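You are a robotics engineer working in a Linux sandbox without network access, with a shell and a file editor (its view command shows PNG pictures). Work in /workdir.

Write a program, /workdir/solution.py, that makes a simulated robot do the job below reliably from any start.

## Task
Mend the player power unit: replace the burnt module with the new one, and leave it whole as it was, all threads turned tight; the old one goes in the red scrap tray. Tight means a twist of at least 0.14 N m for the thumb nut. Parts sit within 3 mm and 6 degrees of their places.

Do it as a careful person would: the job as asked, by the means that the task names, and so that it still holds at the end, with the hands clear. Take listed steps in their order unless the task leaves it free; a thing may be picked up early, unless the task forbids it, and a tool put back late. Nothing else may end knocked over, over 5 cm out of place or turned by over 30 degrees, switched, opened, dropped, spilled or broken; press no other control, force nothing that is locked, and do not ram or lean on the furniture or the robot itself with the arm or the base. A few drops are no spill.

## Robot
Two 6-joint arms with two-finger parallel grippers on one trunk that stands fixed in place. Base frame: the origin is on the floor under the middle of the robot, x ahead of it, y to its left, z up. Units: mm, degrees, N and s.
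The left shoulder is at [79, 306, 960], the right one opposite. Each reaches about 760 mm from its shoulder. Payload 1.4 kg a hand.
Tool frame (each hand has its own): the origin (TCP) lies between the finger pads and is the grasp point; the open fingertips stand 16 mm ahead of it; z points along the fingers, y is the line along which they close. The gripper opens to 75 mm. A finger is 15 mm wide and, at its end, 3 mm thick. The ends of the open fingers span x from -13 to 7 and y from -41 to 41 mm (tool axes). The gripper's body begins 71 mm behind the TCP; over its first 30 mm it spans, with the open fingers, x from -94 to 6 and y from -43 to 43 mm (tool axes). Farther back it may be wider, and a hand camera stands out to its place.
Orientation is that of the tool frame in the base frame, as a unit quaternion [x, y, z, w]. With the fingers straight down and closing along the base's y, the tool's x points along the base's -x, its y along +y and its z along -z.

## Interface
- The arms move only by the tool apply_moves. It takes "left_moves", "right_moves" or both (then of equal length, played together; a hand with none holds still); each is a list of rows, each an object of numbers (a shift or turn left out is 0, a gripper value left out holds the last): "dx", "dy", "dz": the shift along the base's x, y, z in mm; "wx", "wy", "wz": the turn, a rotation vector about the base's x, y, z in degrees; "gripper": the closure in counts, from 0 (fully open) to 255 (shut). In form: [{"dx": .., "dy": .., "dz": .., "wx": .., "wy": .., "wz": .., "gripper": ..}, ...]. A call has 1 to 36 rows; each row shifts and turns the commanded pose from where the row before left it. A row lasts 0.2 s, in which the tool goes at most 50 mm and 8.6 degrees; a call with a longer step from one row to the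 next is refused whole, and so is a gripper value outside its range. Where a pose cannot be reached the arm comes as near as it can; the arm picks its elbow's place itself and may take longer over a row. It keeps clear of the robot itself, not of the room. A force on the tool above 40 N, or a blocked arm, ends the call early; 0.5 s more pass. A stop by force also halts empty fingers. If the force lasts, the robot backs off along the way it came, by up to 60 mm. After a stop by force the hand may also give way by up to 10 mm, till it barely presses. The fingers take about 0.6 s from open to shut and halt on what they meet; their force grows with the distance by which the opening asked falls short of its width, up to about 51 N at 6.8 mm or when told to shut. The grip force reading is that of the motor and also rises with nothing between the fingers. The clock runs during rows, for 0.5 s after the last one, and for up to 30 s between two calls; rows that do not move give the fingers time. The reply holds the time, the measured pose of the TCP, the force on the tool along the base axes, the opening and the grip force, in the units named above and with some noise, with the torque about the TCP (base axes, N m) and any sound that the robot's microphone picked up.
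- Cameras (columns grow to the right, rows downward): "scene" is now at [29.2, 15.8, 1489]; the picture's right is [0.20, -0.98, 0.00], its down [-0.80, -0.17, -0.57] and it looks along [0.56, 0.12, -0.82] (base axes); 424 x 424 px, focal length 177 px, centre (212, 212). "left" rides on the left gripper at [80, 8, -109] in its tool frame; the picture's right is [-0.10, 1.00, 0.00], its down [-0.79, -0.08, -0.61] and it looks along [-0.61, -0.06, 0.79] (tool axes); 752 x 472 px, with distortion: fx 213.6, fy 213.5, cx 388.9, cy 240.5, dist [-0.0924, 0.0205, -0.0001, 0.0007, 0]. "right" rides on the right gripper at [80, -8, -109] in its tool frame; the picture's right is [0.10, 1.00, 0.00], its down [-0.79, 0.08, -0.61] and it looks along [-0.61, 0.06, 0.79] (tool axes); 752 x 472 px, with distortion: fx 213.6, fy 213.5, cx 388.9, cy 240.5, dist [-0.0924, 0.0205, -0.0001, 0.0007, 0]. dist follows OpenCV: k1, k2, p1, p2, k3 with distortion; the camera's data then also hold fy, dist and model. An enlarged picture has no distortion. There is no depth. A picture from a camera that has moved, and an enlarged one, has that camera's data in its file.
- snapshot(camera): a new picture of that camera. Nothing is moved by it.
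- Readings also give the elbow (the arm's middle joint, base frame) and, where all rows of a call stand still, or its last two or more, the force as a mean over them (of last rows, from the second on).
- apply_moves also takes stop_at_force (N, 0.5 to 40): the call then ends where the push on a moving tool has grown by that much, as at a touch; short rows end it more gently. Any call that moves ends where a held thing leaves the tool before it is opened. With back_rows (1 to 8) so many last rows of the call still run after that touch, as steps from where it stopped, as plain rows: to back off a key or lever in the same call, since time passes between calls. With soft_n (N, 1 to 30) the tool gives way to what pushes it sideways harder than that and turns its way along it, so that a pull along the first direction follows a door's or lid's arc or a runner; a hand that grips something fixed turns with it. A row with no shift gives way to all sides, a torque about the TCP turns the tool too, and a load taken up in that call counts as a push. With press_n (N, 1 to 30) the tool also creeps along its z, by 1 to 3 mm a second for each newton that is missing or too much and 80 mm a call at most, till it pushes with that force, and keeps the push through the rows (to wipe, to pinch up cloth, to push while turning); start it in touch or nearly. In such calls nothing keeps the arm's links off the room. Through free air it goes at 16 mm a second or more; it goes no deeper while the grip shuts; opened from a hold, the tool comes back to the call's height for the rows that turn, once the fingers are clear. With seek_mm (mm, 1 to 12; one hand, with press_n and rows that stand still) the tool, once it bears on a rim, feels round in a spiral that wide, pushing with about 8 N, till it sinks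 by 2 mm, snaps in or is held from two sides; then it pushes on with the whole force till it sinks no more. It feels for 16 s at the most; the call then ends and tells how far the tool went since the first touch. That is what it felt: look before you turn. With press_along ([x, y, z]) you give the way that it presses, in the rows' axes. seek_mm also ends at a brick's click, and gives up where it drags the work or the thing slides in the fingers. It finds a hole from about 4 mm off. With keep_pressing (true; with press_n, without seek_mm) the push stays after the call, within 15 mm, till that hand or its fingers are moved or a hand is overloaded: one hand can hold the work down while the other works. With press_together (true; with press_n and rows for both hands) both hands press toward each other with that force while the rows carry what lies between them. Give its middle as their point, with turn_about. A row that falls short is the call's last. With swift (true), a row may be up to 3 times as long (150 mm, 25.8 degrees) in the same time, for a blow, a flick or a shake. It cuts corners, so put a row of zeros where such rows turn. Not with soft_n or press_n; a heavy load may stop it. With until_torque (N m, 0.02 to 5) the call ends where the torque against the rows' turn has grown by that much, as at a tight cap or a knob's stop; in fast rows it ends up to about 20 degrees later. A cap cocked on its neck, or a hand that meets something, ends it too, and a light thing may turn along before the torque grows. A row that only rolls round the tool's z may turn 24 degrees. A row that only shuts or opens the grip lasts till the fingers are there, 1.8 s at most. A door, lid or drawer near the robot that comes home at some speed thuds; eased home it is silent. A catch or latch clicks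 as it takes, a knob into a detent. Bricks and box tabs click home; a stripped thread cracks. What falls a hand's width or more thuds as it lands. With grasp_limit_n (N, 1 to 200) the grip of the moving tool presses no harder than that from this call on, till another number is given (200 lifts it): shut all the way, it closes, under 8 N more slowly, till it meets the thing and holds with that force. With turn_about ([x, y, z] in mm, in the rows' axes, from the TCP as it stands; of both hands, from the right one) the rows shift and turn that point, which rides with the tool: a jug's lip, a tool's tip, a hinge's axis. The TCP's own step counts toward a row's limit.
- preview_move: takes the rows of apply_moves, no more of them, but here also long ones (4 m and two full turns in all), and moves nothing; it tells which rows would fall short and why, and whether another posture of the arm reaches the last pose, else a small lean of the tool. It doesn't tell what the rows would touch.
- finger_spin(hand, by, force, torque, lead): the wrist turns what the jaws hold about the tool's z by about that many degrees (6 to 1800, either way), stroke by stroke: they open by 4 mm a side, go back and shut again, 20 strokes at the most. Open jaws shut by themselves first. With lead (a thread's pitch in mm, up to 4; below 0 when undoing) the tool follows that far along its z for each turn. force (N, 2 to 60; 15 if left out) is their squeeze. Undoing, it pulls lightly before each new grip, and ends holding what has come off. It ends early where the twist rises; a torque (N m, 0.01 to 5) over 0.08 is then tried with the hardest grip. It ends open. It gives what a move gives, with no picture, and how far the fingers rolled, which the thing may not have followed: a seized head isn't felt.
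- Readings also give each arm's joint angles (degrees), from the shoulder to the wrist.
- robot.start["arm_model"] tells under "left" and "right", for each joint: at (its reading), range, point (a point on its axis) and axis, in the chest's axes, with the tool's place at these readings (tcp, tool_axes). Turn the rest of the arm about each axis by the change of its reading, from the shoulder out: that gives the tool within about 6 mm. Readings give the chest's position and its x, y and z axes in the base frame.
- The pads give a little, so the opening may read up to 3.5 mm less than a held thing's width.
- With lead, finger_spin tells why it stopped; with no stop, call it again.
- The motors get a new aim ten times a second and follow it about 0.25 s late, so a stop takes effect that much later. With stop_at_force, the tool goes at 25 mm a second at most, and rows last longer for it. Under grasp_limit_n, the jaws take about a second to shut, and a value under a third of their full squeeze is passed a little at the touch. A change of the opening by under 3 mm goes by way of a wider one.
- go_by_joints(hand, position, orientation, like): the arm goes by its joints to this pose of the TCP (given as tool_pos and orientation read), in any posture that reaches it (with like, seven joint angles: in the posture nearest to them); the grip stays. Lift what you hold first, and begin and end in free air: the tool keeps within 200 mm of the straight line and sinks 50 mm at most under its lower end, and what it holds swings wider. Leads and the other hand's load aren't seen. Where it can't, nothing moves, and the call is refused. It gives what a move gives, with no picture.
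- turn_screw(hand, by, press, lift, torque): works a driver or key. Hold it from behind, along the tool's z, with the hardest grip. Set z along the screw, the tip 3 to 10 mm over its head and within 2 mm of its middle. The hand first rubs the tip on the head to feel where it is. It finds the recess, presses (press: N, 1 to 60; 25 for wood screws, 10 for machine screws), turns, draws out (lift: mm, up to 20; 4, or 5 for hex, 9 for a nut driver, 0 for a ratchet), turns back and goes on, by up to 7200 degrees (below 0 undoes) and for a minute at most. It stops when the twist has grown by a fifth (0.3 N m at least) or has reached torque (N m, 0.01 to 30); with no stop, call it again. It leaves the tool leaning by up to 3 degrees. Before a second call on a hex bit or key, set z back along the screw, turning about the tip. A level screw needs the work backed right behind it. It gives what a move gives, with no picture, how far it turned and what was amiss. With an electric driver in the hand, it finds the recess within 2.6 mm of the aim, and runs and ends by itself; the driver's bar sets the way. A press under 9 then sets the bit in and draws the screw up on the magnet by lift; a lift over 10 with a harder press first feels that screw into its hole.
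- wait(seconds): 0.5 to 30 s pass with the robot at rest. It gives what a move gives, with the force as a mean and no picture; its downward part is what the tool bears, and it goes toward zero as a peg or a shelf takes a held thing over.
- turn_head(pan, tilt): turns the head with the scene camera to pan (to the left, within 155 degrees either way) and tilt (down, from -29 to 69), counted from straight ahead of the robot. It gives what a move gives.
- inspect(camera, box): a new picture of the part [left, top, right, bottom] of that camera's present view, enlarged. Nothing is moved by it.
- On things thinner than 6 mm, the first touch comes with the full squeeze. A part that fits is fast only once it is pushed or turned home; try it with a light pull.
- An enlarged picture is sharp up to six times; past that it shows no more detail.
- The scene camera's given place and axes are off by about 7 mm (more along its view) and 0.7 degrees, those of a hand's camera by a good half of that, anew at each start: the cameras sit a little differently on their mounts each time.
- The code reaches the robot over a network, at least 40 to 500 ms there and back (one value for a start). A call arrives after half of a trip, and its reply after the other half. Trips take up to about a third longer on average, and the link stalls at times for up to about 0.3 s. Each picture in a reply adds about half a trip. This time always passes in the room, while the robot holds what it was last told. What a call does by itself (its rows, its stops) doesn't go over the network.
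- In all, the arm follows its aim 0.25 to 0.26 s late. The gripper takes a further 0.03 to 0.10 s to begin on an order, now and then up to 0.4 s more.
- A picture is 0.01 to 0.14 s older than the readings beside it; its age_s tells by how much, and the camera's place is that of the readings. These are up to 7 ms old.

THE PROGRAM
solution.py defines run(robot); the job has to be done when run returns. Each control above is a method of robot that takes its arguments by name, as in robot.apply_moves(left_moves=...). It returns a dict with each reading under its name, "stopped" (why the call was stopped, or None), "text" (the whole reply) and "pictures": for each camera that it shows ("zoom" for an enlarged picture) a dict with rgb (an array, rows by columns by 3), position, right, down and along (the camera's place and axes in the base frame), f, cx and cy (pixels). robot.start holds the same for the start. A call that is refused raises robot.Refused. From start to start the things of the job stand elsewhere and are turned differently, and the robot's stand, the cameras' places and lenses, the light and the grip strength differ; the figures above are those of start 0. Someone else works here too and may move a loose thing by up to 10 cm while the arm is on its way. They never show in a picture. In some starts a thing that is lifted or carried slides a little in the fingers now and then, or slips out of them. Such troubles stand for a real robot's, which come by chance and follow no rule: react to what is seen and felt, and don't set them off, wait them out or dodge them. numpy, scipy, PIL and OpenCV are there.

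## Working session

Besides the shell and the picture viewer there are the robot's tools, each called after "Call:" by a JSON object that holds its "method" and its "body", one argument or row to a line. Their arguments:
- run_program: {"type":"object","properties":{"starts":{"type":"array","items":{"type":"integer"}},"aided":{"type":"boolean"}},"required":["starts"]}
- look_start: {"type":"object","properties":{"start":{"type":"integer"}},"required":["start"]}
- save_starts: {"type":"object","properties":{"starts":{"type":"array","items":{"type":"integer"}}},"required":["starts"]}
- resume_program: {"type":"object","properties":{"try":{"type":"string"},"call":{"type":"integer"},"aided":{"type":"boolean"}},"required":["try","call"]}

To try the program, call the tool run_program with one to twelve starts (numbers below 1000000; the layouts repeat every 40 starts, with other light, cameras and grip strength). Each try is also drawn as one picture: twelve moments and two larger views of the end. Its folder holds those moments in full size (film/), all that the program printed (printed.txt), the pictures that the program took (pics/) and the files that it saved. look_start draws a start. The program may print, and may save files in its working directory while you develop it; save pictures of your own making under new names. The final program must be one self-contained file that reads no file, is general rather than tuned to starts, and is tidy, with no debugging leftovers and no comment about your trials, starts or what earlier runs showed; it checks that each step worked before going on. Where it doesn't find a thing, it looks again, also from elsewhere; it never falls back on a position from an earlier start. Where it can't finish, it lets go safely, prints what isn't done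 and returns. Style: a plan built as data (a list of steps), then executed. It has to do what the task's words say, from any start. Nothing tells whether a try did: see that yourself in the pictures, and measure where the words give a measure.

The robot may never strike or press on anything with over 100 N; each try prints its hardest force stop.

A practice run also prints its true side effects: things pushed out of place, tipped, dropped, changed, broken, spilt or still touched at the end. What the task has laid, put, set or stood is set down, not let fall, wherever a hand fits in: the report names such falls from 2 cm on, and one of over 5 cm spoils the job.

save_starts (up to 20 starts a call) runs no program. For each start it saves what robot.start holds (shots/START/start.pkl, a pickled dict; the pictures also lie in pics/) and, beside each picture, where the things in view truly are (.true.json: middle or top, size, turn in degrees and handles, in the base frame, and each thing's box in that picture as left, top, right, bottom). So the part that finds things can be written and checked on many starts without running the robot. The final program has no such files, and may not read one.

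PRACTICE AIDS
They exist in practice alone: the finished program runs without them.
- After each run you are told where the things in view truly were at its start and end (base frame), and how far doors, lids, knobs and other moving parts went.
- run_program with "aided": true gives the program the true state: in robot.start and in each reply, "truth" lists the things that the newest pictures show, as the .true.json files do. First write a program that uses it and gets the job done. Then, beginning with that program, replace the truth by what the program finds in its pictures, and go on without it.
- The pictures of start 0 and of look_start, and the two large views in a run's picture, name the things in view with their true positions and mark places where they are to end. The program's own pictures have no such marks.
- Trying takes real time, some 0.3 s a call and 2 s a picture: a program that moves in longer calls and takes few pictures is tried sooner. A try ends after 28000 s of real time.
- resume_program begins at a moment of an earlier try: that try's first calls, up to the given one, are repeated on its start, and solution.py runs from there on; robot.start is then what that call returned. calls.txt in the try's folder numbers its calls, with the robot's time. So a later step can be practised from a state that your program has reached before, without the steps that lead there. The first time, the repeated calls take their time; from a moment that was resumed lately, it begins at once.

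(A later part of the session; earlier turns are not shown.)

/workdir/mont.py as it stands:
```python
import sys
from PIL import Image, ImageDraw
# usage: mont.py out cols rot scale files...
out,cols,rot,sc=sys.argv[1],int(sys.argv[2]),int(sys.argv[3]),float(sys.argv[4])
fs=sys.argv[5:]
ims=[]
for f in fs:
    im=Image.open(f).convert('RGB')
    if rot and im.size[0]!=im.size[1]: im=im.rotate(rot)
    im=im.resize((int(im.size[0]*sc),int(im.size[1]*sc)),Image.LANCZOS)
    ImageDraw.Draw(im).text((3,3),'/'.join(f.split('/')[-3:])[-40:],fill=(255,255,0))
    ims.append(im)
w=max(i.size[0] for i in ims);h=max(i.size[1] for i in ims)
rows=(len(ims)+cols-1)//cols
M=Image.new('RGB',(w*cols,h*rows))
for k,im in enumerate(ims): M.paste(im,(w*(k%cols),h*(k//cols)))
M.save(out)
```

```bash
cd /workdir; cat src/40_world.py src/50_arm.py; cat dev/core.py
```

```text
# ---------------------------------------------------------------- what is known about the robot and the bench

class World:
    """A Kalman filter over the robot's errors, the bench's height and the unit's place."""

    JOINTS = {"left": slice(0, 6), "right": slice(6, 12)}
    MOUNT = {"left": slice(12, 18), "right": slice(18, 24), "scene": slice(24, 30)}
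    UNIT, BENCH = slice(30, 33), 33

    def __init__(self, start):
        self.state = np.zeros(34)
        self.state[self.BENCH] = BENCH_HEIGHT
        self.spread = np.diag(np.r_[[2.0] * 12, ([3.5] * 3 + [0.4] * 3) * 2, 5, 5, 8, [0.6] * 3, 30, 30, 10, 8] ** 2)
        self.links, self.mounts, self.last_joints = {}, {}, {}
        for hand in self.JOINTS:
            self.links[hand] = Linkage(start["arm_model"][hand], np.array(start["chest position"]))
            self.mounts[hand] = inv(read_pose(start, hand)) @ View(start["pictures"][hand], hand).given

    def bench(self, state=None):
        return flat(0, 0, (self.state if state is None else state)[self.BENCH])

    def unit(self, state=None):
        state = self.state if state is None else state
        x, y, yaw = state[self.UNIT]
        return flat(x, y, state[self.BENCH], yaw)

    def tool(self, hand, joints, state=None):
        return self.links[hand].forward(joints + (self.state if state is None else state)[self.JOINTS[hand]])

    def joints_in(self, view):
        return self.links[view.camera].inverse(view.given @ inv(self.mounts[view.camera]))

    def camera(self, view, state=None):
        state = self.state if state is None else state
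        place = view.given
        if view.camera != "scene":
            place = self.tool(view.camera, self.joints_in(view), state) @ self.mounts[view.camera]
        return place @ untwist(state[self.MOUNT[view.camera]])

    def loosen(self, part, sigmas):
        index = np.arange(len(self.state))[part]
        self.spread[index, index] += np.square(sigmas)

    def note_posture(self, view):
        """The joints' errors change a little with the posture."""
        if view.camera != "scene":
            joints = self.joints_in(view)
            change = np.abs(joints - self.last_joints.get(view.camera, joints))
            self.loosen(self.JOINTS[view.camera], 0.05 + 0.002 * change[3:].max() + 0.008 * change[:3].max())
            self.last_joints[view.camera] = joints

    def sensitivity(self, function, state):
        """Twist of a pose, in its own frame, per unit of each state."""
        back = inv(function(state))
        return np.stack([twist(back @ function(state + 0.01 * e)) / 0.01 for e in np.eye(len(state))], 1)

    def expect(self, view, parent, local, slack):
        """A thing's pose in the camera's frame and its covariance; slack is along the parent's axes."""
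        def seen(state):
            return inv(self.camera(view, state)) @ parent(state) @ local
        turn = np.kron(np.eye(2), local[:3, :3].T)
        own = turn @ np.diag(np.square(slack) + 1e-4) @ turn.T
        slope = self.sensitivity(seen, self.state)
        return seen, own, slope @ self.spread @ slope.T + own

    def search(self, view, shape, parent, local, slack, blockers=()):
        """blockers: solids with their poses in the room."""
        seen, _, spread = self.expect(view, parent, local, slack)
        back = inv(self.camera(view))
        return search_shape(view, shape, seen(self.state), spread, [(solid, back @ T) for solid, T in blockers])

    def learn(self, view, fit, parent, local, slack):
        """Take a fit in; gives the thing's pose in its parent's frame."""
        seen, own, _ = self.expect(view, parent, local, slack)
        noise = own + np.linalg.inv(fit.information + 1e-6 * np.eye(6)) + np.diag([0.1] * 3 + [0.05] * 3) ** 2
        state = self.state
        for _ in range(3):
            slope = self.sensitivity(seen, state)
            gain = self.spread @ slope.T @ np.linalg.inv(slope @ self.spread @ slope.T + noise)
            state = self.state + gain @ (twist(inv(seen(state)) @ fit.pose) + slope @ (state - self.state))
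        self.state = state
        self.spread = self.spread - gain @ slope @ self.spread
        self.spread = (self.spread + self.spread.T) / 2
        return inv(parent(state)) @ self.camera(view) @ fit.pose


def read_pose(readings, hand):
    return pose(readings[hand + "_tool_pos"], Rotation.from_quat(readings[hand + "_orientation"]).as_matrix())


# ---------------------------------------------------------------- one arm

def counts(opening):
    return int(np.clip(round(255 * (1 - opening / 75)), 0, 255))


def rows_along(poses):
    keys = ("dx", "dy", "dz", "wx", "wy", "wz")
    return [dict(zip(keys, map(float, np.r_[B[:3, 3] - A[:3, 3], rotvec(B[:3, :3] @ A[:3, :3].T)])))
            for A, B in zip(poses, poses[1:])]


class Link:
    """The calls to the robot, with its latest readings."""

    def __init__(self, robot):
        self.robot, self.readings = robot, robot.start

    def call(self, name, **arguments):
        reply = getattr(self.robot, name)(**arguments)
        if "left_tool_pos" in reply:
            self.readings = reply
        return reply

    def zoom(self, camera, pixels):
        """An enlarged picture that takes in these pixels of the camera's plain view."""
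        size = np.array(self.robot.start["pictures"][camera]["rgb"].shape[1::-1])
        low, high = np.clip(pixels.min(0), 0, size), np.clip(pixels.max(0), 0, size)
        extent = size * np.clip(((high - low) / size).max(), 1 / 6, 1)
        corner = np.clip((low + high - extent) / 2, 0, size - extent)
        reply = self.call("inspect", camera=camera, box=[int(round(v)) for v in (*corner, *(corner + extent))])
        return View(reply["pictures"]["zoom"], camera)


class Arm:
    """Moves are given as true poses; the filter turns them into poses as the motors read them."""

    def __init__(self, link, world, name):
        self.link, self.world, self.name, self.linkage = link, world, name, world.links[name]
        self.lead = np.zeros(6)

    def reading(self, key):
        return np.array(self.link.readings[f"{self.name}_{key}"], float)

    def joints(self):
        return self.linkage.inverse(read_pose(self.link.readings, self.name))

    def tool(self):
        return self.world.tool(self.name, self.joints())

    def opening(self):
        return float(self.reading("opening"))

    def joints_for(self, T):
        return self.linkage.inverse(T) - self.world.state[World.JOINTS[self.name]]

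    def margin(self, T):
        return self.linkage.margin(self.joints_for(T))

    def as_read(self, T):
        return self.linkage.forward(self.joints_for(T))

    def play(self, rows, **options):
        """Gives why the robot stopped early, if it did."""
        for first in range(0, len(rows), 36):
            reply = self.link.call("apply_moves", **{self.name + "_moves": rows[first:first + 36]}, **options)
            if reply["stopped"]:
                return reply["stopped"]
        return None

    def grip(self, opening, **options):
        self.play([{"gripper": counts(opening)}], **options)
        return self.opening()

    def line_rows(self, A, B, step=30.0, turn=8.0):
        count = int(np.ceil(max(norm(B[:3, 3] - A[:3, 3]) / step, norm(rotvec(inv(A) @ B)) / turn, 0.1)))
        return rows_along([self.as_read(blend(A, B, i / count)) for i in range(count + 1)])

    def line(self, T, step=30.0, opening=None, **options):
        rows = self.line_rows(self.tool(), T, step)
        if opening is not None:
            rows[0]["gripper"] = counts(opening)
        return self.play(rows, **options)

    def sweep_poses(self, A, B, step=50.0, turn=18.0):
        """A way that keeps within reach: the knuckle goes round the arm's base, the wrist by its joints."""
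        ends = []
        for T in (A, B):
            q = self.linkage.inverse(T)
            knuckle = self.linkage.joints_at(q)[2] - self.linkage.base
            ends.append(np.r_[q[0], np.hypot(*knuckle[:2]), knuckle[2], q[1:4].sum(), q[4:]])
        change = np.abs(ends[1] - ends[0])
        length = norm([np.radians(change[0]) * max(ends[0][1], ends[1][1]), change[1], change[2]])
        count = int(np.ceil(max(length / step, (change[0] + change[3:].sum()) / turn, 1)))
        count += count > 2
        poses = []
        for share in np.r_[0, (np.arange(1, count) - 0.5) / max(count - 1, 1), 1]:
            heading, radius, z, pitch, yaw, roll = ends[0] + share * (ends[1] - ends[0])
            R = rot(z=heading) @ rot(y=pitch) @ rot(x=yaw) @ rot(z=roll)
            poses.append(pose(self.linkage.base + rot(z=heading) @ (radius, 0, z) + R @ self.linkage.hand, R))
        return poses

    def sweep(self, T, opening=None):
        rows = rows_along([self.as_read(P) for P in self.sweep_poses(self.tool(), T)])
        if opening is not None:
            rows[0]["gripper"] = counts(opening)
        return self.play(rows, swift=True)

    def push(self, force, shift=(0, 0, 0), rows=3, **options):
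        """Aim so that the tool pushes with this force, while it moves on by shift."""
        start, end = self.joints(), self.joints_for(shifted(self.tool(), *shift))
        lead = self.linkage.give(end, np.array(force, float))
        start, end, self.lead = start + self.lead, end + lead, lead
        rows = max(rows, int(np.abs(end - start).sum() / 6) + 1)
        return self.play(rows_along([self.linkage.forward(q) for q in np.linspace(start, end, rows + 1)]), **options)

    def settle(self, T, tolerance=0.7):
        """Small moves till the readings say that the tool is there."""
        for _ in range(6):
            miss = T[:3, 3] - self.tool()[:3, 3]
            if norm(miss[:2]) < tolerance and abs(miss[2]) < 1.5 * tolerance:
                break
            self.line(blend(self.tool(), T, 0.9))

    def look(self, points):
        """An enlarged picture that takes in these points of the room."""
        lens = self.link.robot.start["pictures"][self.name]
        seen = apply(inv(self.tool() @ self.world.mounts[self.name]), points)
        rays = seen[:, :2] / np.maximum(seen[:, 2:], 20)
        square = np.minimum((rays ** 2).sum(1, keepdims=True), 4)
        rays *= 1 + lens["dist"][0] * square + lens["dist"][1] * square ** 2
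        view = self.link.zoom(self.name, rays * lens["f"] + (lens["cx"], lens["cy"]))
        self.world.note_posture(view)
        return view
"""loads the program's sources, plus dev helpers"""
import glob,pickle,os,json,time
for _f in sorted(glob.glob('/workdir/src/[0-9]*.py')): exec(compile(open(_f).read(),_f,'exec'))
np.set_printoptions(suppress=True,precision=2,linewidth=170)
def load(f): return pickle.load(open(f if f.endswith('pkl') else f+'.pkl','rb'))
def keep(view,name,world=None,**more):
    cv2.imwrite(name+'.png',view.rgb[...,::-1])
    pic=dict(rgb=view.rgb,f=view.focal,cx=view.centre[0]+.5,cy=view.centre[1]+.5,position=view.given[:3,3],right=view.given[:3,0],down=view.given[:3,1],along=view.given[:3,2])
    pickle.dump(dict(pic=pic,camera=view.camera,C=None if world is None else world.camera(view),U=None if world is None else world.unit(),state=None if world is None else world.state,**more),open(name+'.pkl','wb'))
def box_points(T,x0,x1,y0,y1,z0,z1): return apply(T,[(x,y,z) for x in(x0,x1) for y in(y0,y1) for z in(z0,z1)])
def draw(view,items,f=None,sc=1.5):
    im=cv2.resize(view.rgb[...,::-1].copy(),None,fx=sc,fy=sc,interpolation=cv2.INTER_CUBIC)
    for shape,T,*bl in items:
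        e=shape.visible(T,*bl)
        for u in view.project(apply(T,e[:,0])):
            if np.abs(u).max()<5000: cv2.circle(im,tuple(int(x) for x in (u+.5)*sc),1,(0,255,0),-1)
    if view.camera!='scene': im=np.ascontiguousarray(im[::-1,::-1])
    if f: cv2.imwrite(f,im)
    return im
def sheet(ims,cols,f='/workdir/v.png',sc=1):
    h=max(i.shape[0] for i in ims); w=max(i.shape[1] for i in ims); rows=-(-len(ims)//cols); M=np.zeros((rows*h,cols*w,3),np.uint8)
    for k,i in enumerate(ims): M[k//cols*h:k//cols*h+i.shape[0],k%cols*w:k%cols*w+i.shape[1]]=i
    cv2.imwrite(f,cv2.resize(M,None,fx=sc,fy=sc,interpolation=cv2.INTER_AREA))
def rectify(view,T,z,x0,x1,y0,y1,s,grid=10):
    X,Y=np.meshgrid(np.arange(x0,x1,1/s),np.arange(y1,y0,-1/s))
    uv=view.project(apply(T,np.stack([X,Y,X*0+z],-1))).astype(np.float32)
    im=cv2.remap(view.rgb[...,::-1].copy(),uv[...,0],uv[...,1],cv2.INTER_CUBIC)
    if grid:
        for x in range(int(np.ceil(x0/grid))*grid,int(x1),grid):
            u=int(round((x-x0)*s)); im[::4,u]=(0,255,0); cv2.putText(im,str(x),(u+1,12),0,.4,(0,255,255))
        for y in range(int(np.ceil(y0/grid))*grid+grid,int(y1),grid):
            v=int(round((y1-y)*s)); im[v,::4]=(0,255,0); cv2.putText(im,str(y),(1,v-2),0,.4,(0,255,255))
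    return im
def brief(arm,tag=''):
    r=arm.link.readings; h=arm.name; T=inv(arm.world.unit())@arm.tool()
    extra=[l for l in r['text'].split('\n') if not l.startswith(('t:','left_','right_','chest','head pan','left joints','right joints','stops so','stopped in'))]
    print(tag,'t',r['t'],h[0],'U',T[:3,3],rotvec(T[:3,:3]@np.diag([-1,1,-1])).round(1),'F',r[h+'_contact_force'],'M',r[h+'_ft_torque'],'op',r[h+'_opening'],r[h+'_gripper_force'],(r['stopped'] or '')[:70],extra or '')
def tell(truth,*names):
    for t in truth or []:
        if any(n in t['name'] for n in names): print('   ',t['name'],t.get('centre'),t.get('yaw'),t.get('tilt'),t.get('foot_top_z'),{k:v for k,v in t.items() if k not in('name','centre','size','yaw','tilt','foot_top_z','box')} or '')
class Spy:
    """keeps the newest truth"""
    def __init__(s,robot): s._r=robot; s.start=robot.start; s.Refused=robot.Refused; s.truth=robot.start.get('truth'); s.calls=0
    def __getattr__(s,n):
        f=getattr(s._r,n)
        def g(**k):
            r=f(**k); s.calls+=1
            if r.get('truth'): s.truth=r['truth']
            return r
        return g
```

```bash
cd /workdir; cat solution.py; cat dev/ex.py; cat dev/lay.py; cat dev/t22.py; cat dev/t21.py; ls runs; cat shots/0/pics/*scene*.true.json | head -c 5000
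```

```text
import sys; sys.path.insert(0,'/workdir/dev')
from ex import *
from lay import layout
def run(robot):
    s=int(os.getcwd().split('start')[-1]); th=layout(s)
    e=Ex(robot,s); w,L,R=e.w,e.L,e.R
    m=np.array(th['new module']['centre']); t=np.array(th['scrap tray']['centre'])
    d={a:norm(m[:2]-a.linkage.base[:2]) for a in (L,R)}; A=min(d,key=d.get)
    if A is L: R.sweep(downward(230,-300,985,0,10))
    def above(p,z,back,lean,turn=0):
        v=p[:2]-A.linkage.base[:2]; hd=np.degrees(np.arctan2(v[1],v[0])); r=norm(v)-back
        while True:
            T=downward(*(A.linkage.base[:2]+v/norm(v)*r),750+z,hd+turn,lean)
            if A.margin(T)>2: return T
            r-=10
    try:
        A.sweep(above(m,160,40,0),opening=50); e.fingers(A,'f'); e.shot(A,'m0',m,130); e.shot(A,'m1',m,35); e.shot(A,'t',t,90)
        A.sweep(above(m,60,10,20)); e.shot(A,'m2',m,40)
        A.sweep(above(m,70,0,15,70 if A is R else -70)); e.shot(A,'m3',m,40)
        A.sweep(above(m,160,40,0))
    except Exception as ex: print(repr(ex)[:200])
"""exploration on the new core"""
from core import *
Z6=np.zeros(6); I4=np.eye(4)
STACK=[Solid.prism(rectangle(-39,-1,-19,7),10,38),Solid.prism(rectangle(-52,12,-12,0),30,42),Solid.prism(rectangle(-34,-6,-12,0),30,48)]
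class Ex:
    def __init__(s,robot,start,state=None):
        first=robot.start; s.r=Spy(robot); s.r.start=load(f'/workdir/shots/{start}/start.pkl'); s.link=Link(s.r); s.link.readings=first
        s.w=World(s.r.start); s.L,s.R=Arm(s.link,s.w,'left'),Arm(s.link,s.w,'right'); s.shape=case_shape(); s.stack=list(STACK)
        if state: s.w.state,s.w.spread,s.w.last_joints=load(state)
    def store(s,f): pickle.dump((s.w.state,s.w.spread,s.w.last_joints),open(f,'wb')); print('stored after',s.r.calls,'calls')
    def at(s,p,yaw=0,lean=0): return s.w.unit()@downward(*p,yaw,lean)
    def fix(s,arm,name,box=(-80,80,-45,45,10,30),more=()):
        w=s.w; v=arm.look(box_points(w.unit(),*box)); before=inv(w.unit())@arm.tool()
        bl=[(x,a.tool()) for a in (s.L,s.R) for x in finger_solids(a.opening())]+[(x,w.unit()) for x in s.stack]+list(more)
        f=w.search(v,s.shape,w.unit,I4,Z6,bl)
        if f.score<.45: w.loosen(World.UNIT,(8,8,5)); f=w.search(v,s.shape,w.unit,I4,Z6,bl)
        if f.score>.45: w.learn(v,f,w.unit,I4,Z6)
        after=inv(w.unit())@arm.tool(); print(name,'score %.2f'%f.score,f.count,'innov',after[:3,3]-before[:3,3],rotvec(after@inv(before)))
        keep(v,name,w,truth=s.r.truth,tool=arm.tool(),op=arm.opening()); return v
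    def fingers(s,arm,name):
        w=s.w; v=arm.look(box_points(arm.tool(),0,8,-40,40,-25,20)); par=lambda x:w.tool(arm.name,w.joints_in(v),x)
        f=w.search(v,fingers_shape(arm.opening()),par,I4,Z6); w.learn(v,f,par,I4,Z6); print(name,'fingers %.2f'%f.score,w.state[World.MOUNT[arm.name]]); keep(v,name,w)
    def shot(s,arm,name,p,half):
        v=arm.look(box_points(pose(p),-half,half,-half,half,-half/2,half/2)); keep(v,name,s.w,truth=s.r.truth,tool=arm.tool(),op=arm.opening())
    def scene(s,name,p,half):
        pic=s.link.call('snapshot',camera='scene')['pictures']['scene']; v=View(pic,'scene')
        keep(s.link.zoom('scene',v.project(apply(inv(v.given),box_points(pose(p),-half,half,-half,half,0,0)))),name,s.w,truth=s.r.truth)
def rel(arm,d=(0,0,0),w=(0,0,0),n=1,**k):
    return arm.play([dict(zip(('dx','dy','dz','wx','wy','wz'),map(float,np.r_[d,w]/n)))]*n,**k)
import json,glob,numpy as np
def layout(s):
    th={}
    for f in sorted(glob.glob(f'/workdir/shots/{s}/pics/*.true.json')):
        for t in json.load(open(f))['things']: th[t['name']]=t
    return th
if __name__=='__main__':
  L=np.array([60,300]);R=np.array([60,-300])
  for s in range(40):
    th=layout(s); c=th['power unit case']; y=np.radians(c['yaw']); ex=np.array([np.cos(y),np.sin(y)]); ey=np.array([-ex[1],ex[0]]); c0=np.array(c['centre'][:2])
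    pts={'nL':c0-78*ex,'nR':c0+78*ex,'sock':c0-20*ex-6*ey,'new':np.array(th['new module']['centre'][:2]),'tray':np.array(th['scrap tray']['centre'][:2])}
    print(s,c['yaw'],' '.join(f"{k} {np.linalg.norm(p-L):.0f}/{np.linalg.norm(p-R):.0f}" for k,p in pts.items()), 'modz',th['new module']['centre'][2],th['new module']['tilt'], 'head',round(np.degrees(np.arctan2(*(c0-L)[::-1]))))
from shapes import *
from lay import layout
th=make_things(); ims=[]
v,d=V('023_start33/m1'); bm=BenchMap(v,d['C'],750.); print([(bm.point(c.mean(0)),len(c)*2.25) for c in bm.blobs(BLUE,.3,(50,1e6))],[t['centre'] for t in d['truth'] if t['name']=='new module'])
for s in (3,9,15,16,25,33,34,36):
    v,d=V(f'015_start{s}/s1'); v.camera='scene'; C=v.given; tr=layout(s); t0=time.time(); bm=BenchMap(v,C,750.); out=[]; items=[]
    for n,k in (('cover','vented cover'),('tray','scrap tray'),('new module','new module')):
        m=th[n]; sp=[p for p in bm.spots(m.mark) if p[0]<760]
        fs=sorted((recognise(v,C,bm,m,p,16 if n=='cover' else 0) for p in sp),key=merit)[::-1]
        if not fs: out.append(n+' none'); continue
        T=C@fs[0].pose; items.append((m.shape,fs[0].pose)); out.append('%s %d %s d=%s yaw %.0f'%(n[:5],len(sp),[round(f.score,2) for f in fs[:3]],(apply(T,m.middle)-tr[k]['centre']).round(0),wrap(yaw_of(T)-tr[k]['yaw'])))
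    px=tr['parts pad']['centre'][0] if 'parts pad' in tr else 665
    print(s,*out,'edge %.0f'%(bm.front_edge(tr['power unit case']['centre'][0]-40,100,480)-px),'%.1fs'%(time.time()-t0))
    c=bm.contrast; ims.append(np.uint8(np.clip(128+np.stack([c@BLUE,c@ORANGE,c@RED],-1)*300,0,255))[::-1,::-1][:,130:700])
sheet(ims[:6],3,sc=.85)
from shapes import *
import sys
th=make_things(); ims=[]
for s in (25,29,15,32,33,34,14,36):
  for n in ('m1','m2'):
    v,d=V(f'023_start{s}/{n}'); C=d['C']; t=[t for t in d['truth'] if t['name']=='new module'][0]
    t0=time.time(); bm=BenchMap(v,C,750.); m=th['new module']; sp=bm.spots(m.mark)
    sp=[p for p in sp if norm(p[:2]-t['centre'][:2])<70]
    if not sp: print(s,n,'none'); continue
    f=max((recognise(v,C,bm,m,p) for p in sp),key=merit); T=C@f.pose
    print(s,n,len(sp),'%.2f'%f.score,f.count,apply(T,m.middle)-t['centre'],'yaw %.0f/%.0f tilt %.0f/%.0f'%(yaw_of(T),t['yaw'],tilt_of(T),t['tilt']),'%.1fs'%(time.time()-t0))
    ims.append(crop(v,m.shape,f.pose,size=(190,160)))
sheet(ims,8)
002_start1
004_start0
005_start0
006_start27
007_start27
008_start27
009_start27
010_start27
011_start27
012_start27
013_start27
014_start27
015_start15
015_start16
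015_start25
015_start3
015_start33
015_start34
015_start36
015_start9
016_start27
017_start27
018_start27
019_start1
019_start11
019_start2
019_start31
020_start1
020_start11
020_start2
020_start31
021_start27
022_start27
023_start14
023_start15
023_start25
023_start29
023_start32
023_start33
023_start34
023_start36
{"time_s": 0.0, "things": [{"name": "power unit case", "centre": [528.0, 250.0, 780.0], "size": [176.0, 92.0, 61.0], "yaw": -125.0, "tilt": 0, "foot_top_z": [750.0, 811.0], "box": [175, 196, 207, 224]}, {"name": "vented cover", "centre": [528.0, 250.0, 793.0], "size": [176.0, 98.0, 54.0], "yaw": -125.0, "tilt": 0, "foot_top_z": [766.0, 820.0], "box": [169, 188, 208, 223]}, {"name": "new module", "centre": [508.0, -144.0, 757.0], "size": [32.0, 20.0, 14.0], "yaw": 54.0, "tilt": 0, "foot_top_z": [750.0, 764.0]}, {"name": "thumb nut", "centre": [572.0, 314.0, 809.0], "size": [22.0, 21.0, 14.0], "yaw": -125.0, "tilt": 0, "foot_top_z": [802.0, 816.0]}, {"name": "thumb nut", "centre": [484.0, 185.0, 809.0], "size": [22.0, 21.0, 14.0], "yaw": -125.0, "tilt": 0, "foot_top_z": [802.0, 816.0]}, {"name": "red scrap tray", "top": [507.0, 42.0, 754.0], "size": [88.0, 78.0], "yaw": 117.0}, {"name": "scrap tray", "centre": [507.0, 42.0, 760.0], "size": [100.0, 90.0, 20.0], "yaw": 117.0, "tilt": 0, "foot_top_z": [750.0, 770.0], "box": [217, 211, 231, 228]}, {"name": "parts pad", "centre": [615.0, -105.0, 754.0], "size": [56.0, 44.0, 9.0], "yaw": -90.0, "tilt": 0, "foot_top_z": [750.0, 759.0]}]}
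```

View /workdir/start0/pics/000_scene.png

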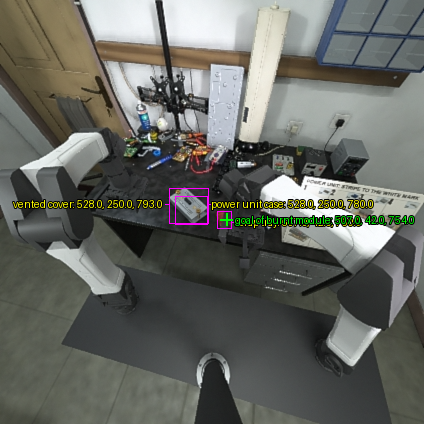

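```bash
cd /workdir; ls runs/015_start3 runs/021_start27 runs/022_start27 runs/013_start27 | head -120; python3 dev/lay.py; python3 mont.py v.png 2 0 1 runs/015_start3/s1.png runs/015_start9/s1.png runs/015_start25/s1.png runs/015_start34/s1.png
```

```text
runs/013_start27:
a.pkl
a.png
a1.pkl
a1.png
b.pkl
b.png
c.pkl
c.png
calls.txt
d.pkl
d.png
e.pkl
e.png
f.pkl
f.png
film
film.png
g0.pkl
g0.png
g1.pkl
g1.png
g2.pkl
g2.png
g3.pkl
g3.png
h0.pkl
h0.png
h1.pkl
h1.png
h2.pkl
h2.png
h3.pkl
h3.png
pics
printed.txt
solution.py

runs/015_start3:
a.pkl
a.png
calls.txt
f20.pkl
f20.png
f50.pkl
f50.png
film
film.png
pics
printed.txt
s0.pkl
s0.png
s1.pkl
s1.png
s2.pkl
s2.png
s3.pkl
s3.png
solution.py

runs/021_start27:
a.pkl
a.png
c.pkl
c.png
calls.txt
d.pkl
d.png
f.pkl
f.png
film
film.png
fl.pkl
fl.png
fr.pkl
fr.png
g.pkl
g.png
h.pkl
h.png
i.pkl
i.png
j.pkl
j.png
k.pkl
k.png
l.pkl
l.png
m.pkl
m.png
n.pkl
n.png
pics
printed.txt
s2.pkl
s2.png
solution.py

runs/022_start27:
a.pkl
a.png
b.pkl
b.png
c.pkl
c.png
calls.txt
d.pkl
d.png
e.pkl
e.png
f.pkl
f.png
film
film.png
g.pkl
g.png
h.pkl
h.png
i.pkl
i.png
0 -125.0 nL 513/800 nR 438/645 sock 476/742 new 631/474 tray 516/563 modz 757.0 0 head -6
1 -71.0 nL 330/594 nR 440/511 sock 363/555 new 590/458 tray 484/384 modz 757.0 0 head -26
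2 -77.0 nL 431/515 nR 554/451 sock 471/481 new 620/448 tray 620/338 modz 757.0 0 head -39
3 -81.0 nL 429/595 nR 526/511 sock 457/555 new 587/634 tray 605/464 modz 757.0 0 head -30
4 -123.0 nL 478/663 nR 454/511 sock 457/605 new 694/529 tray 591/442 modz 757.0 0 head -24
5 -99.0 nL 358/619 nR 403/482 sock 362/564 new 585/484 tray 461/397 modz 757.0 0 head -26
6 -107.0 nL 462/665 nR 479/528 sock 456/610 new 668/504 tray 570/418 modz 757.0 0 head -23
7 -108.0 nL 477/631 nR 505/498 sock 476/577 new 569/684 tray 605/464 modz 757.0 0 head -29
8 -102.0 nL 440/676 nR 463/542 sock 436/622 new 570/641 tray 534/442 modz 757.0 0 head -21
9 -120.0 nL 515/613 nR 521/470 sock 506/557 new 768/516 tray 648/387 modz 757.0 0 head -32
10 -73.0 nL 356/578 nR 468/497 sock 390/539 new 563/516 tray 514/406 modz 757.0 0 head -30
11 -88.0 nL 453/540 nR 552/452 sock 482/498 new 635/419 tray 578/353 modz 757.0 0 head -38
12 -131.0 nL 486/650 nR 447/495 sock 460/592 new 568/422 tray 648/387 modz 757.0 0 head -26
13 -116.0 nL 518/726 nR 497/580 sock 499/669 new 651/545 tray 571/485 modz 757.0 0 head -18
14 -69.0 nL 313/596 nR 425/514 sock 346/557 new 414/424 tray 468/359 modz 757.0 0 head -26
15 -112.0 nL 468/844 nR 397/691 sock 431/786 new 562/502 tray 428/560 modz 763.0 24 head 5
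16 -113.0 nL 526/634 nR 546/500 sock 522/580 new 681/581 tray 652/485 modz 757.0 0 head -30
17 -113.0 nL 436/602 nR 458/458 sock 432/546 new 540/443 tray 608/400 modz 757.0 0 head -31
18 -52.0 nL 356/654 nR 481/620 sock 396/631 new 484/546 tray 525/489 modz 757.0 0 head -15
19 -108.0 nL 518/829 nR 478/685 sock 492/773 new 492/567 tray 571/485 modz 757.0 0 head -3
20 -71.0 nL 421/623 nR 529/560 sock 454/590 new 643/386 tray 588/444 modz 757.0 0 head -25
21 -58.0 nL 388/682 nR 498/636 sock 421/655 new 555/614 tray 510/478 modz 757.0 0 head -14
22 -44.0 nL 407/546 nR 558/560 sock 461/540 new 596/500 tray 608/400 modz 757.0 0 head -30
23 -39.0 nL 360/638 nR 503/642 sock 410/629 new 635/509 tray 534/442 modz 757.0 0 head -16
24 -90.0 nL 405/660 nR 460/543 sock 414/610 new 479/494 tray 570/418 modz 757.0 0 head -21
25 -83.0 nL 388/544 nR 494/450 sock 420/501 new 726/485 tray 607/370 modz 760.0 90 head -36
26 -58.0 nL 400/594 nR 532/563 sock 444/572 new 623/556 tray 562/431 modz 757.0 0 head -26
27 -70.0 nL 370/760 nR 425/668 sock 379/719 new 434/598 tray 475/429 modz 757.0 0 head -1
28 -68.0 nL 341/709 nR 417/622 sock 358/669 new 521/554 tray 517/398 modz 757.0 0 head -8
29 -78.0 nL 374/615 nR 467/523 sock 399/573 new 652/497 tray 518/438 modz 760.0 90 head -25
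30 -98.0 nL 487/601 nR 551/492 sock 501/554 new 553/371 tray 648/387 modz 757.0 0 head -32
31 -61.0 nL 330/498 nR 474/448 sock 380/469 new 571/470 tray 551/307 modz 757.0 0 head -39
32 -98.0 nL 378/626 nR 425/494 sock 383/572 new 588/463 tray 480/396 modz 762.0 26 head -26
33 -75.0 nL 482/620 nR 587/563 sock 514/589 new 705/591 tray 641/448 modz 766.0 0 head -28
34 -88.0 nL 475/661 nR 542/563 sock 489/617 new 660/666 tray 609/530 modz 757.0 0 head -24
35 -73.0 nL 344/697 nR 415/601 sock 359/654 new 529/370 tray 422/477 modz 757.0 0 head -10
36 -80.0 nL 447/744 nR 501/647 sock 456/701 new 626/712 tray 610/575 modz 757.0 0 head -10
37 -107.0 nL 448/731 nR 437/588 sock 432/675 new 661/499 tray 607/564 modz 757.0 0 head -13
38 -89.0 nL 386/631 nR 452/516 sock 399/582 new 587/452 tray 500/399 modz 757.0 0 head -24
39 -117.0 nL 386/655 nR 372/501 sock 367/597 new 478/513 tray 500/399 modz 757.0 0 head -22
```

View /workdir/v.png

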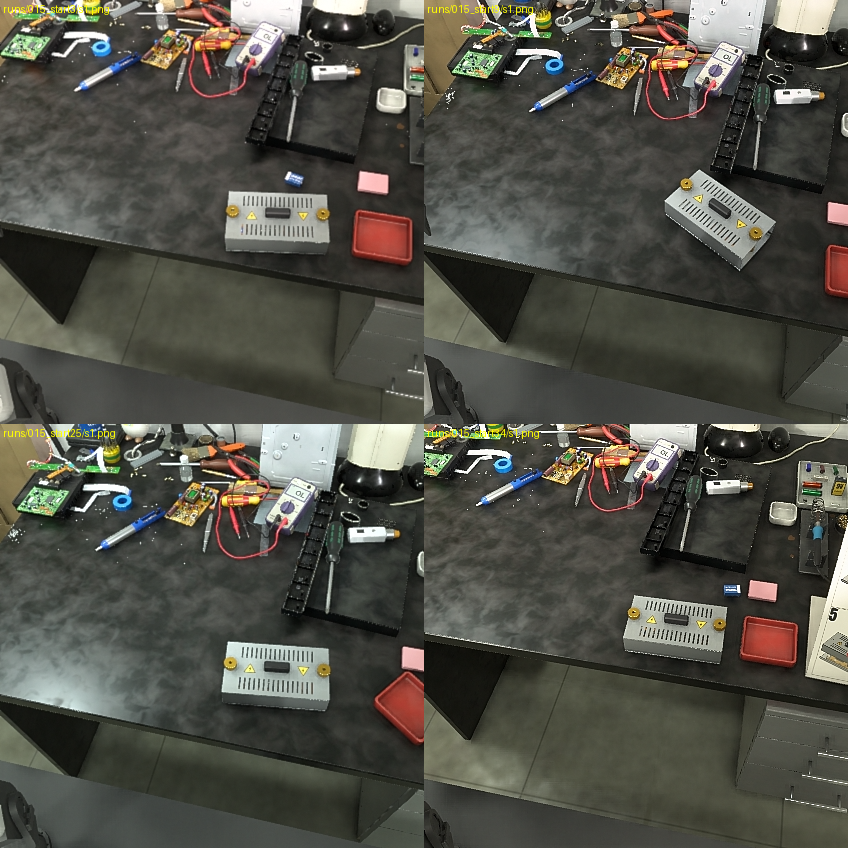

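```bash
cd /workdir; for r in 008 009 010 011; do echo == $r; grep -n "finger_spin" runs/${r}_start27/solution.py | cut -c1-220; done; echo; cat runs/013_start27/solution.py | cut -c1-260 | tail -45; grep -h -i -m3 "spin\|rolled" runs/00[6-9]_start27/printed.txt runs/01[0-2]_start27/printed.txt | cut -c1-420
```

```text
== 008
== 009
11:        r=d.upd(robot.finger_spin(hand=h,by=-360,force=30,lead=-1.5)); d.where(); d.fix(f'e{i}'); d.tell('nut','case')
== 010
9:        r=d.upd(robot.finger_spin(hand=h,by=-1080,force=20,lead=-.7)); d.where(); print(time.time()-t0); d.fix(f'e{i}'); d.tell('nut','case')
== 011

import sys; sys.path.insert(0,'/workdir/dev')
from dl2 import *
def run(robot):
    d=make(robot,'/workdir/dev/s012.pkl'); h='left'
    d.U=pose(rot([0,0,-69.5]),(450.8,294.3,750))
    d.to(d.at((0,0,110),20.5),g=0); d.fix('a'); d.look(app(d.U,(-78,0,52)),15,'a1')
    d.to(d.at((0,0,70),20.5),tol=.7); d.fix('b');d.to(d.at((0,0,69),20.5),tol=.7); d.where()
    d.grip(h,G(39)); d.where(); d.look(app(d.U,(0,0,52)),70,'c'); d.tell('cover','case')
    d.rel(h,(0,0,20),n=5); d.where(); d.look(app(d.U,(0,0,52)),80,'d'); d.tell('cover','case')
    d.rel(h,(0,0,60),n=5); d.where(); d.look(app(d.U,(0,0,52)),80,'e'); d.tell('cover','case')
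    d.to(pose(down(60),(420,490,900))); d.to(pose(down(60),(420,490,812)),tol=1)
    d.rel(h,(0,0,-14),n=7,stop_at_force=5); d.where('down'); d.snap(h,'f'); d.tell('cover','case')
    d.grip(h,0); d.rel(h,(0,0,100))
    for i,(p,y) in enumerate([((0,10,120),20),((-10,0,100),-70),((10,0,100),105),((-20,-6,80),20)]):
        d.to(d.at(p,y)); d.look(app(d.U,(0,0,20)),70 if i<3 else 60,f'g{i}'); d.look(app(d.U,(-20,-6,30)),28,f'h{i}')
    d.tell('')
    d.store()
 tcp in unit [-77.62   2.1   73.42] [-0.44 -0.17 87.23] |  t 41.3 left [425.4, 367.4, 827.5] rv [-2.5  1.6 19.7] F [1.4, 0.1, -0.2] M [-0.03, 0.02, 0.0] op 32.9 0.1 stop None ['fingers rolled: -360.0', 'strokes: 4']
fingers rolled: -360.0
 tcp in unit [-77.38   1.2   76.22] [ 0.29 -1.   85.28] |  t 75.0 left [424.7, 366.8, 830.3] rv [-2.4  0.6 17.7] F [-0.5, 0.7, -0.6] M [0.03, -0.03, 0.0] op 33.0 0.1 stop None ['fingers rolled: -360.0', 'strokes: 4']
 tcp in unit [-77.1   -0.66  75.61] [  1.    -0.16 177.29] |  t 175.9 left [423.8, 367.5, 829.8] rv [ -0.1   2.4 109.9] F [0.8, -0.1, 0.4] M [0.04, 0.01, -0.02] op 33.3 0.1 stop None ['fingers rolled: -810.0', 'strokes: 6']
 tcp in unit [-79.67   1.17  82.19] [  1.08  -0.24 176.92] |  t 243.4 left [424.0, 368.2, 836.3] rv [ -0.1   2.3 109.6] F [0.6, 0.3, -0.4] M [0.02, 0.0, 0.0] op 34.1 0.1 stop None ['fingers rolled: -810.0', 'strokes: 6']
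 tcp in unit [-80.43   1.51  84.08] [  0.1   -1.16 177.93] |  t 320.2 left [424.3, 369.0, 838.2] rv [ -1.1   2.  110.8] F [-0.3, 0.4, -0.2] M [0.0, -0.03, 0.03] op 33.2 0.0 stop None ['fingers rolled: -810.0', 'strokes: 6']
```

```bash
cd /workdir; cat runs/022_start27/solution.py | cut -c1-260; cat runs/022_start27/printed.txt | cut -c1-220 | tail -22
```

```text
import sys; sys.path.insert(0,'/workdir/dev')
from ex import *
def run(robot):
    e=Ex(robot,27,'/workdir/dev/s021.pkl'); w,L,R=e.w,e.L,e.R; e.stack=STACK[:1]
    R.push((0,0,-4)); brief(R,'4'); R.push((0,0,-5.5)); brief(R,'5.5'); print(e.link.readings['stopped'])
    G=lambda dz: e.at((-20,-6,29+dz),0,25)@flat(0,0,-14)
    L.line(G(15)); e.fix(L,'a'); L.line(G(2),10); L.settle(G(2)); e.fix(L,'b'); L.settle(G(1)); brief(L)
    L.grip(19); brief(L)
    for f in (1,2,3,4):
        L.push((0,0,f),rows=2); brief(L,f)
        if (inv(w.unit())@L.tool())[2,3]>48: break
    L.push((0,0,0),(0,0,12)); brief(L); e.shot(L,'c',L.tool()[:3,3]-(0,0,15),40)
    L.line(G(50)); e.shot(L,'d',L.tool()[:3,3]-(0,0,15),30); tell(e.r.truth,'case','sink','burnt')
    Pk=lambda dz: downward(560,420,754+dz,20,25)@flat(0,0,-14)
    L.sweep(Pk(70)); L.line(Pk(15)); brief(L); e.shot(L,'e',L.tool()[:3,3]-(0,0,15),30); L.push((0,0,-1.5),(0,0,-15),rows=4); brief(L); L.grip(40); L.push((0,0,0),(0,0,30)); brief(L)
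    e.shot(L,'f',(560,420,756),35); tell(e.r.truth,'case','sink')
    L.sweep(downward(540,420,810,-30,15)); e.shot(L,'g',(560,420,756),35); L.sweep(downward(540,420,880,-30,15))
    e.stack=[Solid.prism(rectangle(-37,-3,-17,5),10,28)]
    G=lambda dz: e.at((-20,-6,21+dz),0,25)@flat(0,0,-14)
    L.sweep(G(70),opening=32); L.line(G(35)); e.fix(L,'h'); e.shot(L,'i',apply(w.unit(),(-20,-6,22)),30); 
    L.line(G(12)); e.fix(L,'j'); L.line(G(2),10); L.settle(G(1)); e.fix(L,'k'); L.settle(G(1)); brief(L); tell(e.r.truth,'case','burnt')
    e.store('/workdir/dev/s022.pkl'); pickle.dump(R.lead,open('/workdir/dev/lead.pkl','wb'))
    L.grip(14); brief(L)
    for f in (2,4,6,8,10,12):
        L.push((0,0,f),rows=2); brief(L,f); brief(R,'     ')
        if 'pop' in e.link.readings['text'] or (inv(w.unit())@L.tool())[2,3]>44: break
    L.push((0,0,0),(0,0,12)); brief(L); e.shot(L,'l',L.tool()[:3,3]-(0,0,15),40); L.line(G(45)); e.shot(L,'m',L.tool()[:3,3]-(0,0,15),25); e.shot(L,'n',apply(w.unit(),(-20,-6,15)),25); tell(e.r.truth,'case','burnt')
 t 325.7 l U [-80.07 140.68  19.9 ] [ 19.7 -19.4  88.1] F [-2.4, -1.7, 2.7] M [0.05, -0.08, 0.0] op 23.8 44.7  
 t 327.8 l U [-79.92 139.93  39.5 ] [ 19.1 -19.1  88.2] F [0.6, 0.1, -1.0] M [-0.01, 0.0, 0.01] op 39.9 0.0  
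    power unit case [449.0, 294.0, 780.0] -69.0 0 [750.0, 811.0] 
    heat sink [556.0, 418.0, 756.0] 20.0 0 [750.0, 763.0] 
    heat sink clamp [459.0, 440.0, 791.0] 41.0 90 [786.0, 797.0] 
h score 0.80 398 innov [-0.91  0.72  0.02] [0.06 0.02 0.25]
j score 0.79 313 innov [ 1.46 -0.75 -0.2 ] [-0.04 -0.   -0.22]
k score 0.78 271 innov [ 0.08  0.1  -0.33] [-0.02  0.02 -0.04]
 t 338.1 l U [-25.85  -6.11  34.12] [  0. -25.  -0.] F [-0.2, 1.6, 0.0] M [0.0, 0.03, -0.03] op 32.1 0.0  
    power unit case [449.0, 294.0, 780.0] -69.0 0 [750.0, 811.0] 
    burnt module [437.0, 310.0, 771.0] -69.0 0 [764.0, 778.0] 
stored after 38 calls
 t 339.6 l U [-24.75  -6.08  33.63] [ -0.1 -24.9  -0.3] F [-2.1, -0.5, 0.6] M [0.01, -0.05, -0.04] op 20.2 57.2  
2 t 340.6 l U [-25.3   -5.56  34.32] [  0.  -25.   -0.2] F [0.1, 0.1, -1.7] M [0.0, -0.01, 0.0] op 20.2 56.9  
      t 340.6 r U [42.38 -3.29 36.63] [ -22.8   77.  -128.6] F [-0.2, 0.0, 5.8] M [0.08, 0.0, -0.02] op 0.0 44.2  
4 t 341.5 l U [-24.89  -5.61  34.53] [  0.  -25.   -0.2] F [-0.8, -0.4, -3.5] M [0.02, -0.04, -0.03] op 20.2 57.4  
      t 341.5 r U [42.38 -3.29 36.63] [ -22.8   77.  -128.6] F [-0.5, -0.5, 5.4] M [0.07, -0.01, 0.03] op 0.0 44.0  
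6 t 342.5 l U [-25.01  -3.98  38.4 ] [  0.2 -25.3  -0.1] F [-0.6, 0.0, -0.3] M [0.01, -0.01, -0.01] op 18.7 48.7  ['heard: pop']
      t 342.5 r U [42.38 -3.29 36.63] [ -22.8   77.  -128.6] F [-0.6, -0.9, 5.4] M [0.02, -0.02, -0.04] op 0.0 44.3  ['heard: pop']
 t 343.6 l U [-24.6   -5.97  41.98] [ -0.3 -25.4  -0. ] F [-0.4, -0.2, 0.0] M [-0.02, -0.02, 0.01] op 19.0 35.2  
    power unit case [449.0, 294.0, 780.0] -69.0 0 [750.0, 811.0] 
    burnt module [434.0, 310.0, 814.0] -69.0 1 [806.0, 821.0] 
```

```bash
cd /workdir; cat runs/012_start27/solution.py | cut -c1-260; tail -12 runs/012_start27/printed.txt | cut -c1-200; cat runs/021_start27/solution.py | cut -c1-260 | head -24; python3 mont.py v.png 3 180 0.62 runs/022_start27/{h,j,k,m,n,d}.png
```

```text
import sys; sys.path.insert(0,'/workdir/dev')
from dl2 import *
import time
def run(robot):
    d=make(robot); h='left'
    d.to(d.at((0,0,150),20)); d.fix('a',wide=True)
    for sg in (-1,1):
        y0=-100 if sg<0 else -110
        d.to(d.at((sg*78,0,100),y0),g=G(40)); d.fix('b')
        d.to(d.at((sg*78,0,70),y0),tol=.7); d.fix('c'); 
        z=70
        for i in range(12):
            t0=time.time()
            d.to(d.at((sg*78,0,z),y0),tol=1)
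            stroke(d,(sg*78,0,z),y0,y0+210,.45); z+=.45
            d.where(f'{time.time()-t0:.1f}')
            if i%4==3: d.fix(f'e{sg}_{i}'); d.tell('nut','case')
        d.to(d.at((sg*78,0,z),y0),tol=1); d.grip(h,G(19)); d.where()
        d.rel(h,(0,0,25),n=5); d.where(); d.fix(f'f{sg}'); d.tell('nut','case')
        d.to(d.at((sg*78,0,110),0))
        p=np.array([330,330+sg*-40,0])
        d.to(pose(down(0),p+[0,0,860]));d.to(pose(down(0),p+[0,0,775]),tol=1); d.look(p+[0,0,760],30,f'g{sg}'); d.tell('nut')
        d.rel(h,(0,0,-14),n=7,stop_at_force=3); d.where('down'); d.look(p+[0,0,760],30,f'h{sg}'); d.tell('nut')
        d.grip(h,G(40)); d.rel(h,(0,0,100)); 
    d.to(d.at((0,0,130),20)); d.fix('i'); d.tell('nut','case')
    d.store()
    power unit case [451.0, 294.0, 780.0] [176.0, 92.0, 61.0] -69.0 0 [750.0, 811.0] {}
    thumb nut [330.0, 370.0, 757.0] [22.0, 21.0, 14.0] -8.0 0 [750.0, 764.0] {}
    thumb nut [476.0, 221.0, 834.0] [22.0, 21.0, 14.0] -110.0 1 [827.0, 841.0] {}
    thumb nut [330.0, 370.0, 757.0] [22.0, 21.0, 14.0] -8.0 0 [750.0, 764.0] {}
    thumb nut [332.0, 289.0, 766.0] [22.0, 21.0, 14.0] 1.0 1 [759.0, 774.0] {}
down tcp in unit [ -38.45 -114.59   16.09] [ 0.28 -0.45 70.33] |  t 226.1 left [331.9, 288.9, 770.6] rv [-2.4  1.5  2.9] F [-0.4, -0.3, -0.6] M [0.01, -0.04, -0.03] op 20.8 9.8 stop stopped in row 7 (
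    thumb nut [330.0, 370.0, 757.0] [22.0, 21.0, 14.0] -8.0 0 [750.0, 764.0] {}
    thumb nut [332.0, 289.0, 757.0] [22.0, 21.0, 14.0] 1.0 1 [750.0, 764.0] {}
i score 0.95 innov [ 1.6   0.55  0.69 -0.31  0.19 -0.31]
    power unit case [451.0, 294.0, 780.0] [176.0, 92.0, 61.0] -69.0 0 [750.0, 811.0] {}
    thumb nut [330.0, 370.0, 757.0] [22.0, 21.0, 14.0] -8.0 0 [750.0, 764.0] {}
    thumb nut [332.0, 289.0, 757.0] [22.0, 21.0, 14.0] 1.0 0 [750.0, 764.0] {}
import sys; sys.path.insert(0,'/workdir/dev')
from ex import *
def run(robot):
    e=Ex(robot,27); w,L,R=e.w,e.L,e.R
    w.state[World.UNIT]=450.8,294.3,-69.3; w.spread[30:34,30:34]=np.diag([2,2,1,1])**2
    x,P=load('/workdir/dev/s013.pkl'); w.state[:6]=x[:6]*[-1,1,1,1,-1,-1]; w.state[12:15]=(3.1,.2,3.9)
    L.sweep(e.at((0,-5,105),90),opening=40); e.fingers(L,'fl'); e.fix(L,'a'); 
    L.sweep(downward(300,430,900,10))
    P=apply(w.unit(),(31,8,28.4)); hd=np.degrees(np.arctan2(P[1]+300,P[0]-60))
    H=lambda dz: downward(*(apply(w.unit(),(32,8,28.4+dz))),hd,62)@flat(0,0,-16,-90)
    R.sweep(shifted(H(140),-60,-80)); R.sweep(shifted(H(70),-20,-30),opening=40); e.fingers(R,'fr'); e.fix(R,'c')
    R.line(H(30),opening=1); e.fix(R,'d'); R.line(H(8)); R.settle(H(8),1); brief(R)
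    R.push((0,0,0),(0,0,-6)); brief(R,'touch')
    R.push((0,0,-4)); brief(R,'4')
    R.push((0,0,-8)); brief(R,'8')
    G=lambda dz: e.at((-20,-6,43.5+dz),0,25)@flat(0,0,-12)
    L.sweep(G(60),opening=24); L.line(G(20)); e.fix(L,'f'); brief(L)
    L.line(G(2),10); L.settle(G(2)); e.fix(L,'g'); L.settle(G(1)); brief(L); brief(R); e.scene('s2',P,150)
    L.grip(5); brief(L)
    for f in (2,4,6,8):
        L.push((0,0,f),rows=2); brief(L,f)
        if 'pop' in e.link.readings['text']: break
    L.push((0,0,0),(0,0,12)); brief(L); e.shot(L,'h',L.tool()[:3,3]-(0,0,20),45)
    L.line(G(45)); e.shot(L,'i',L.tool()[:3,3]-(0,0,20),45)
```

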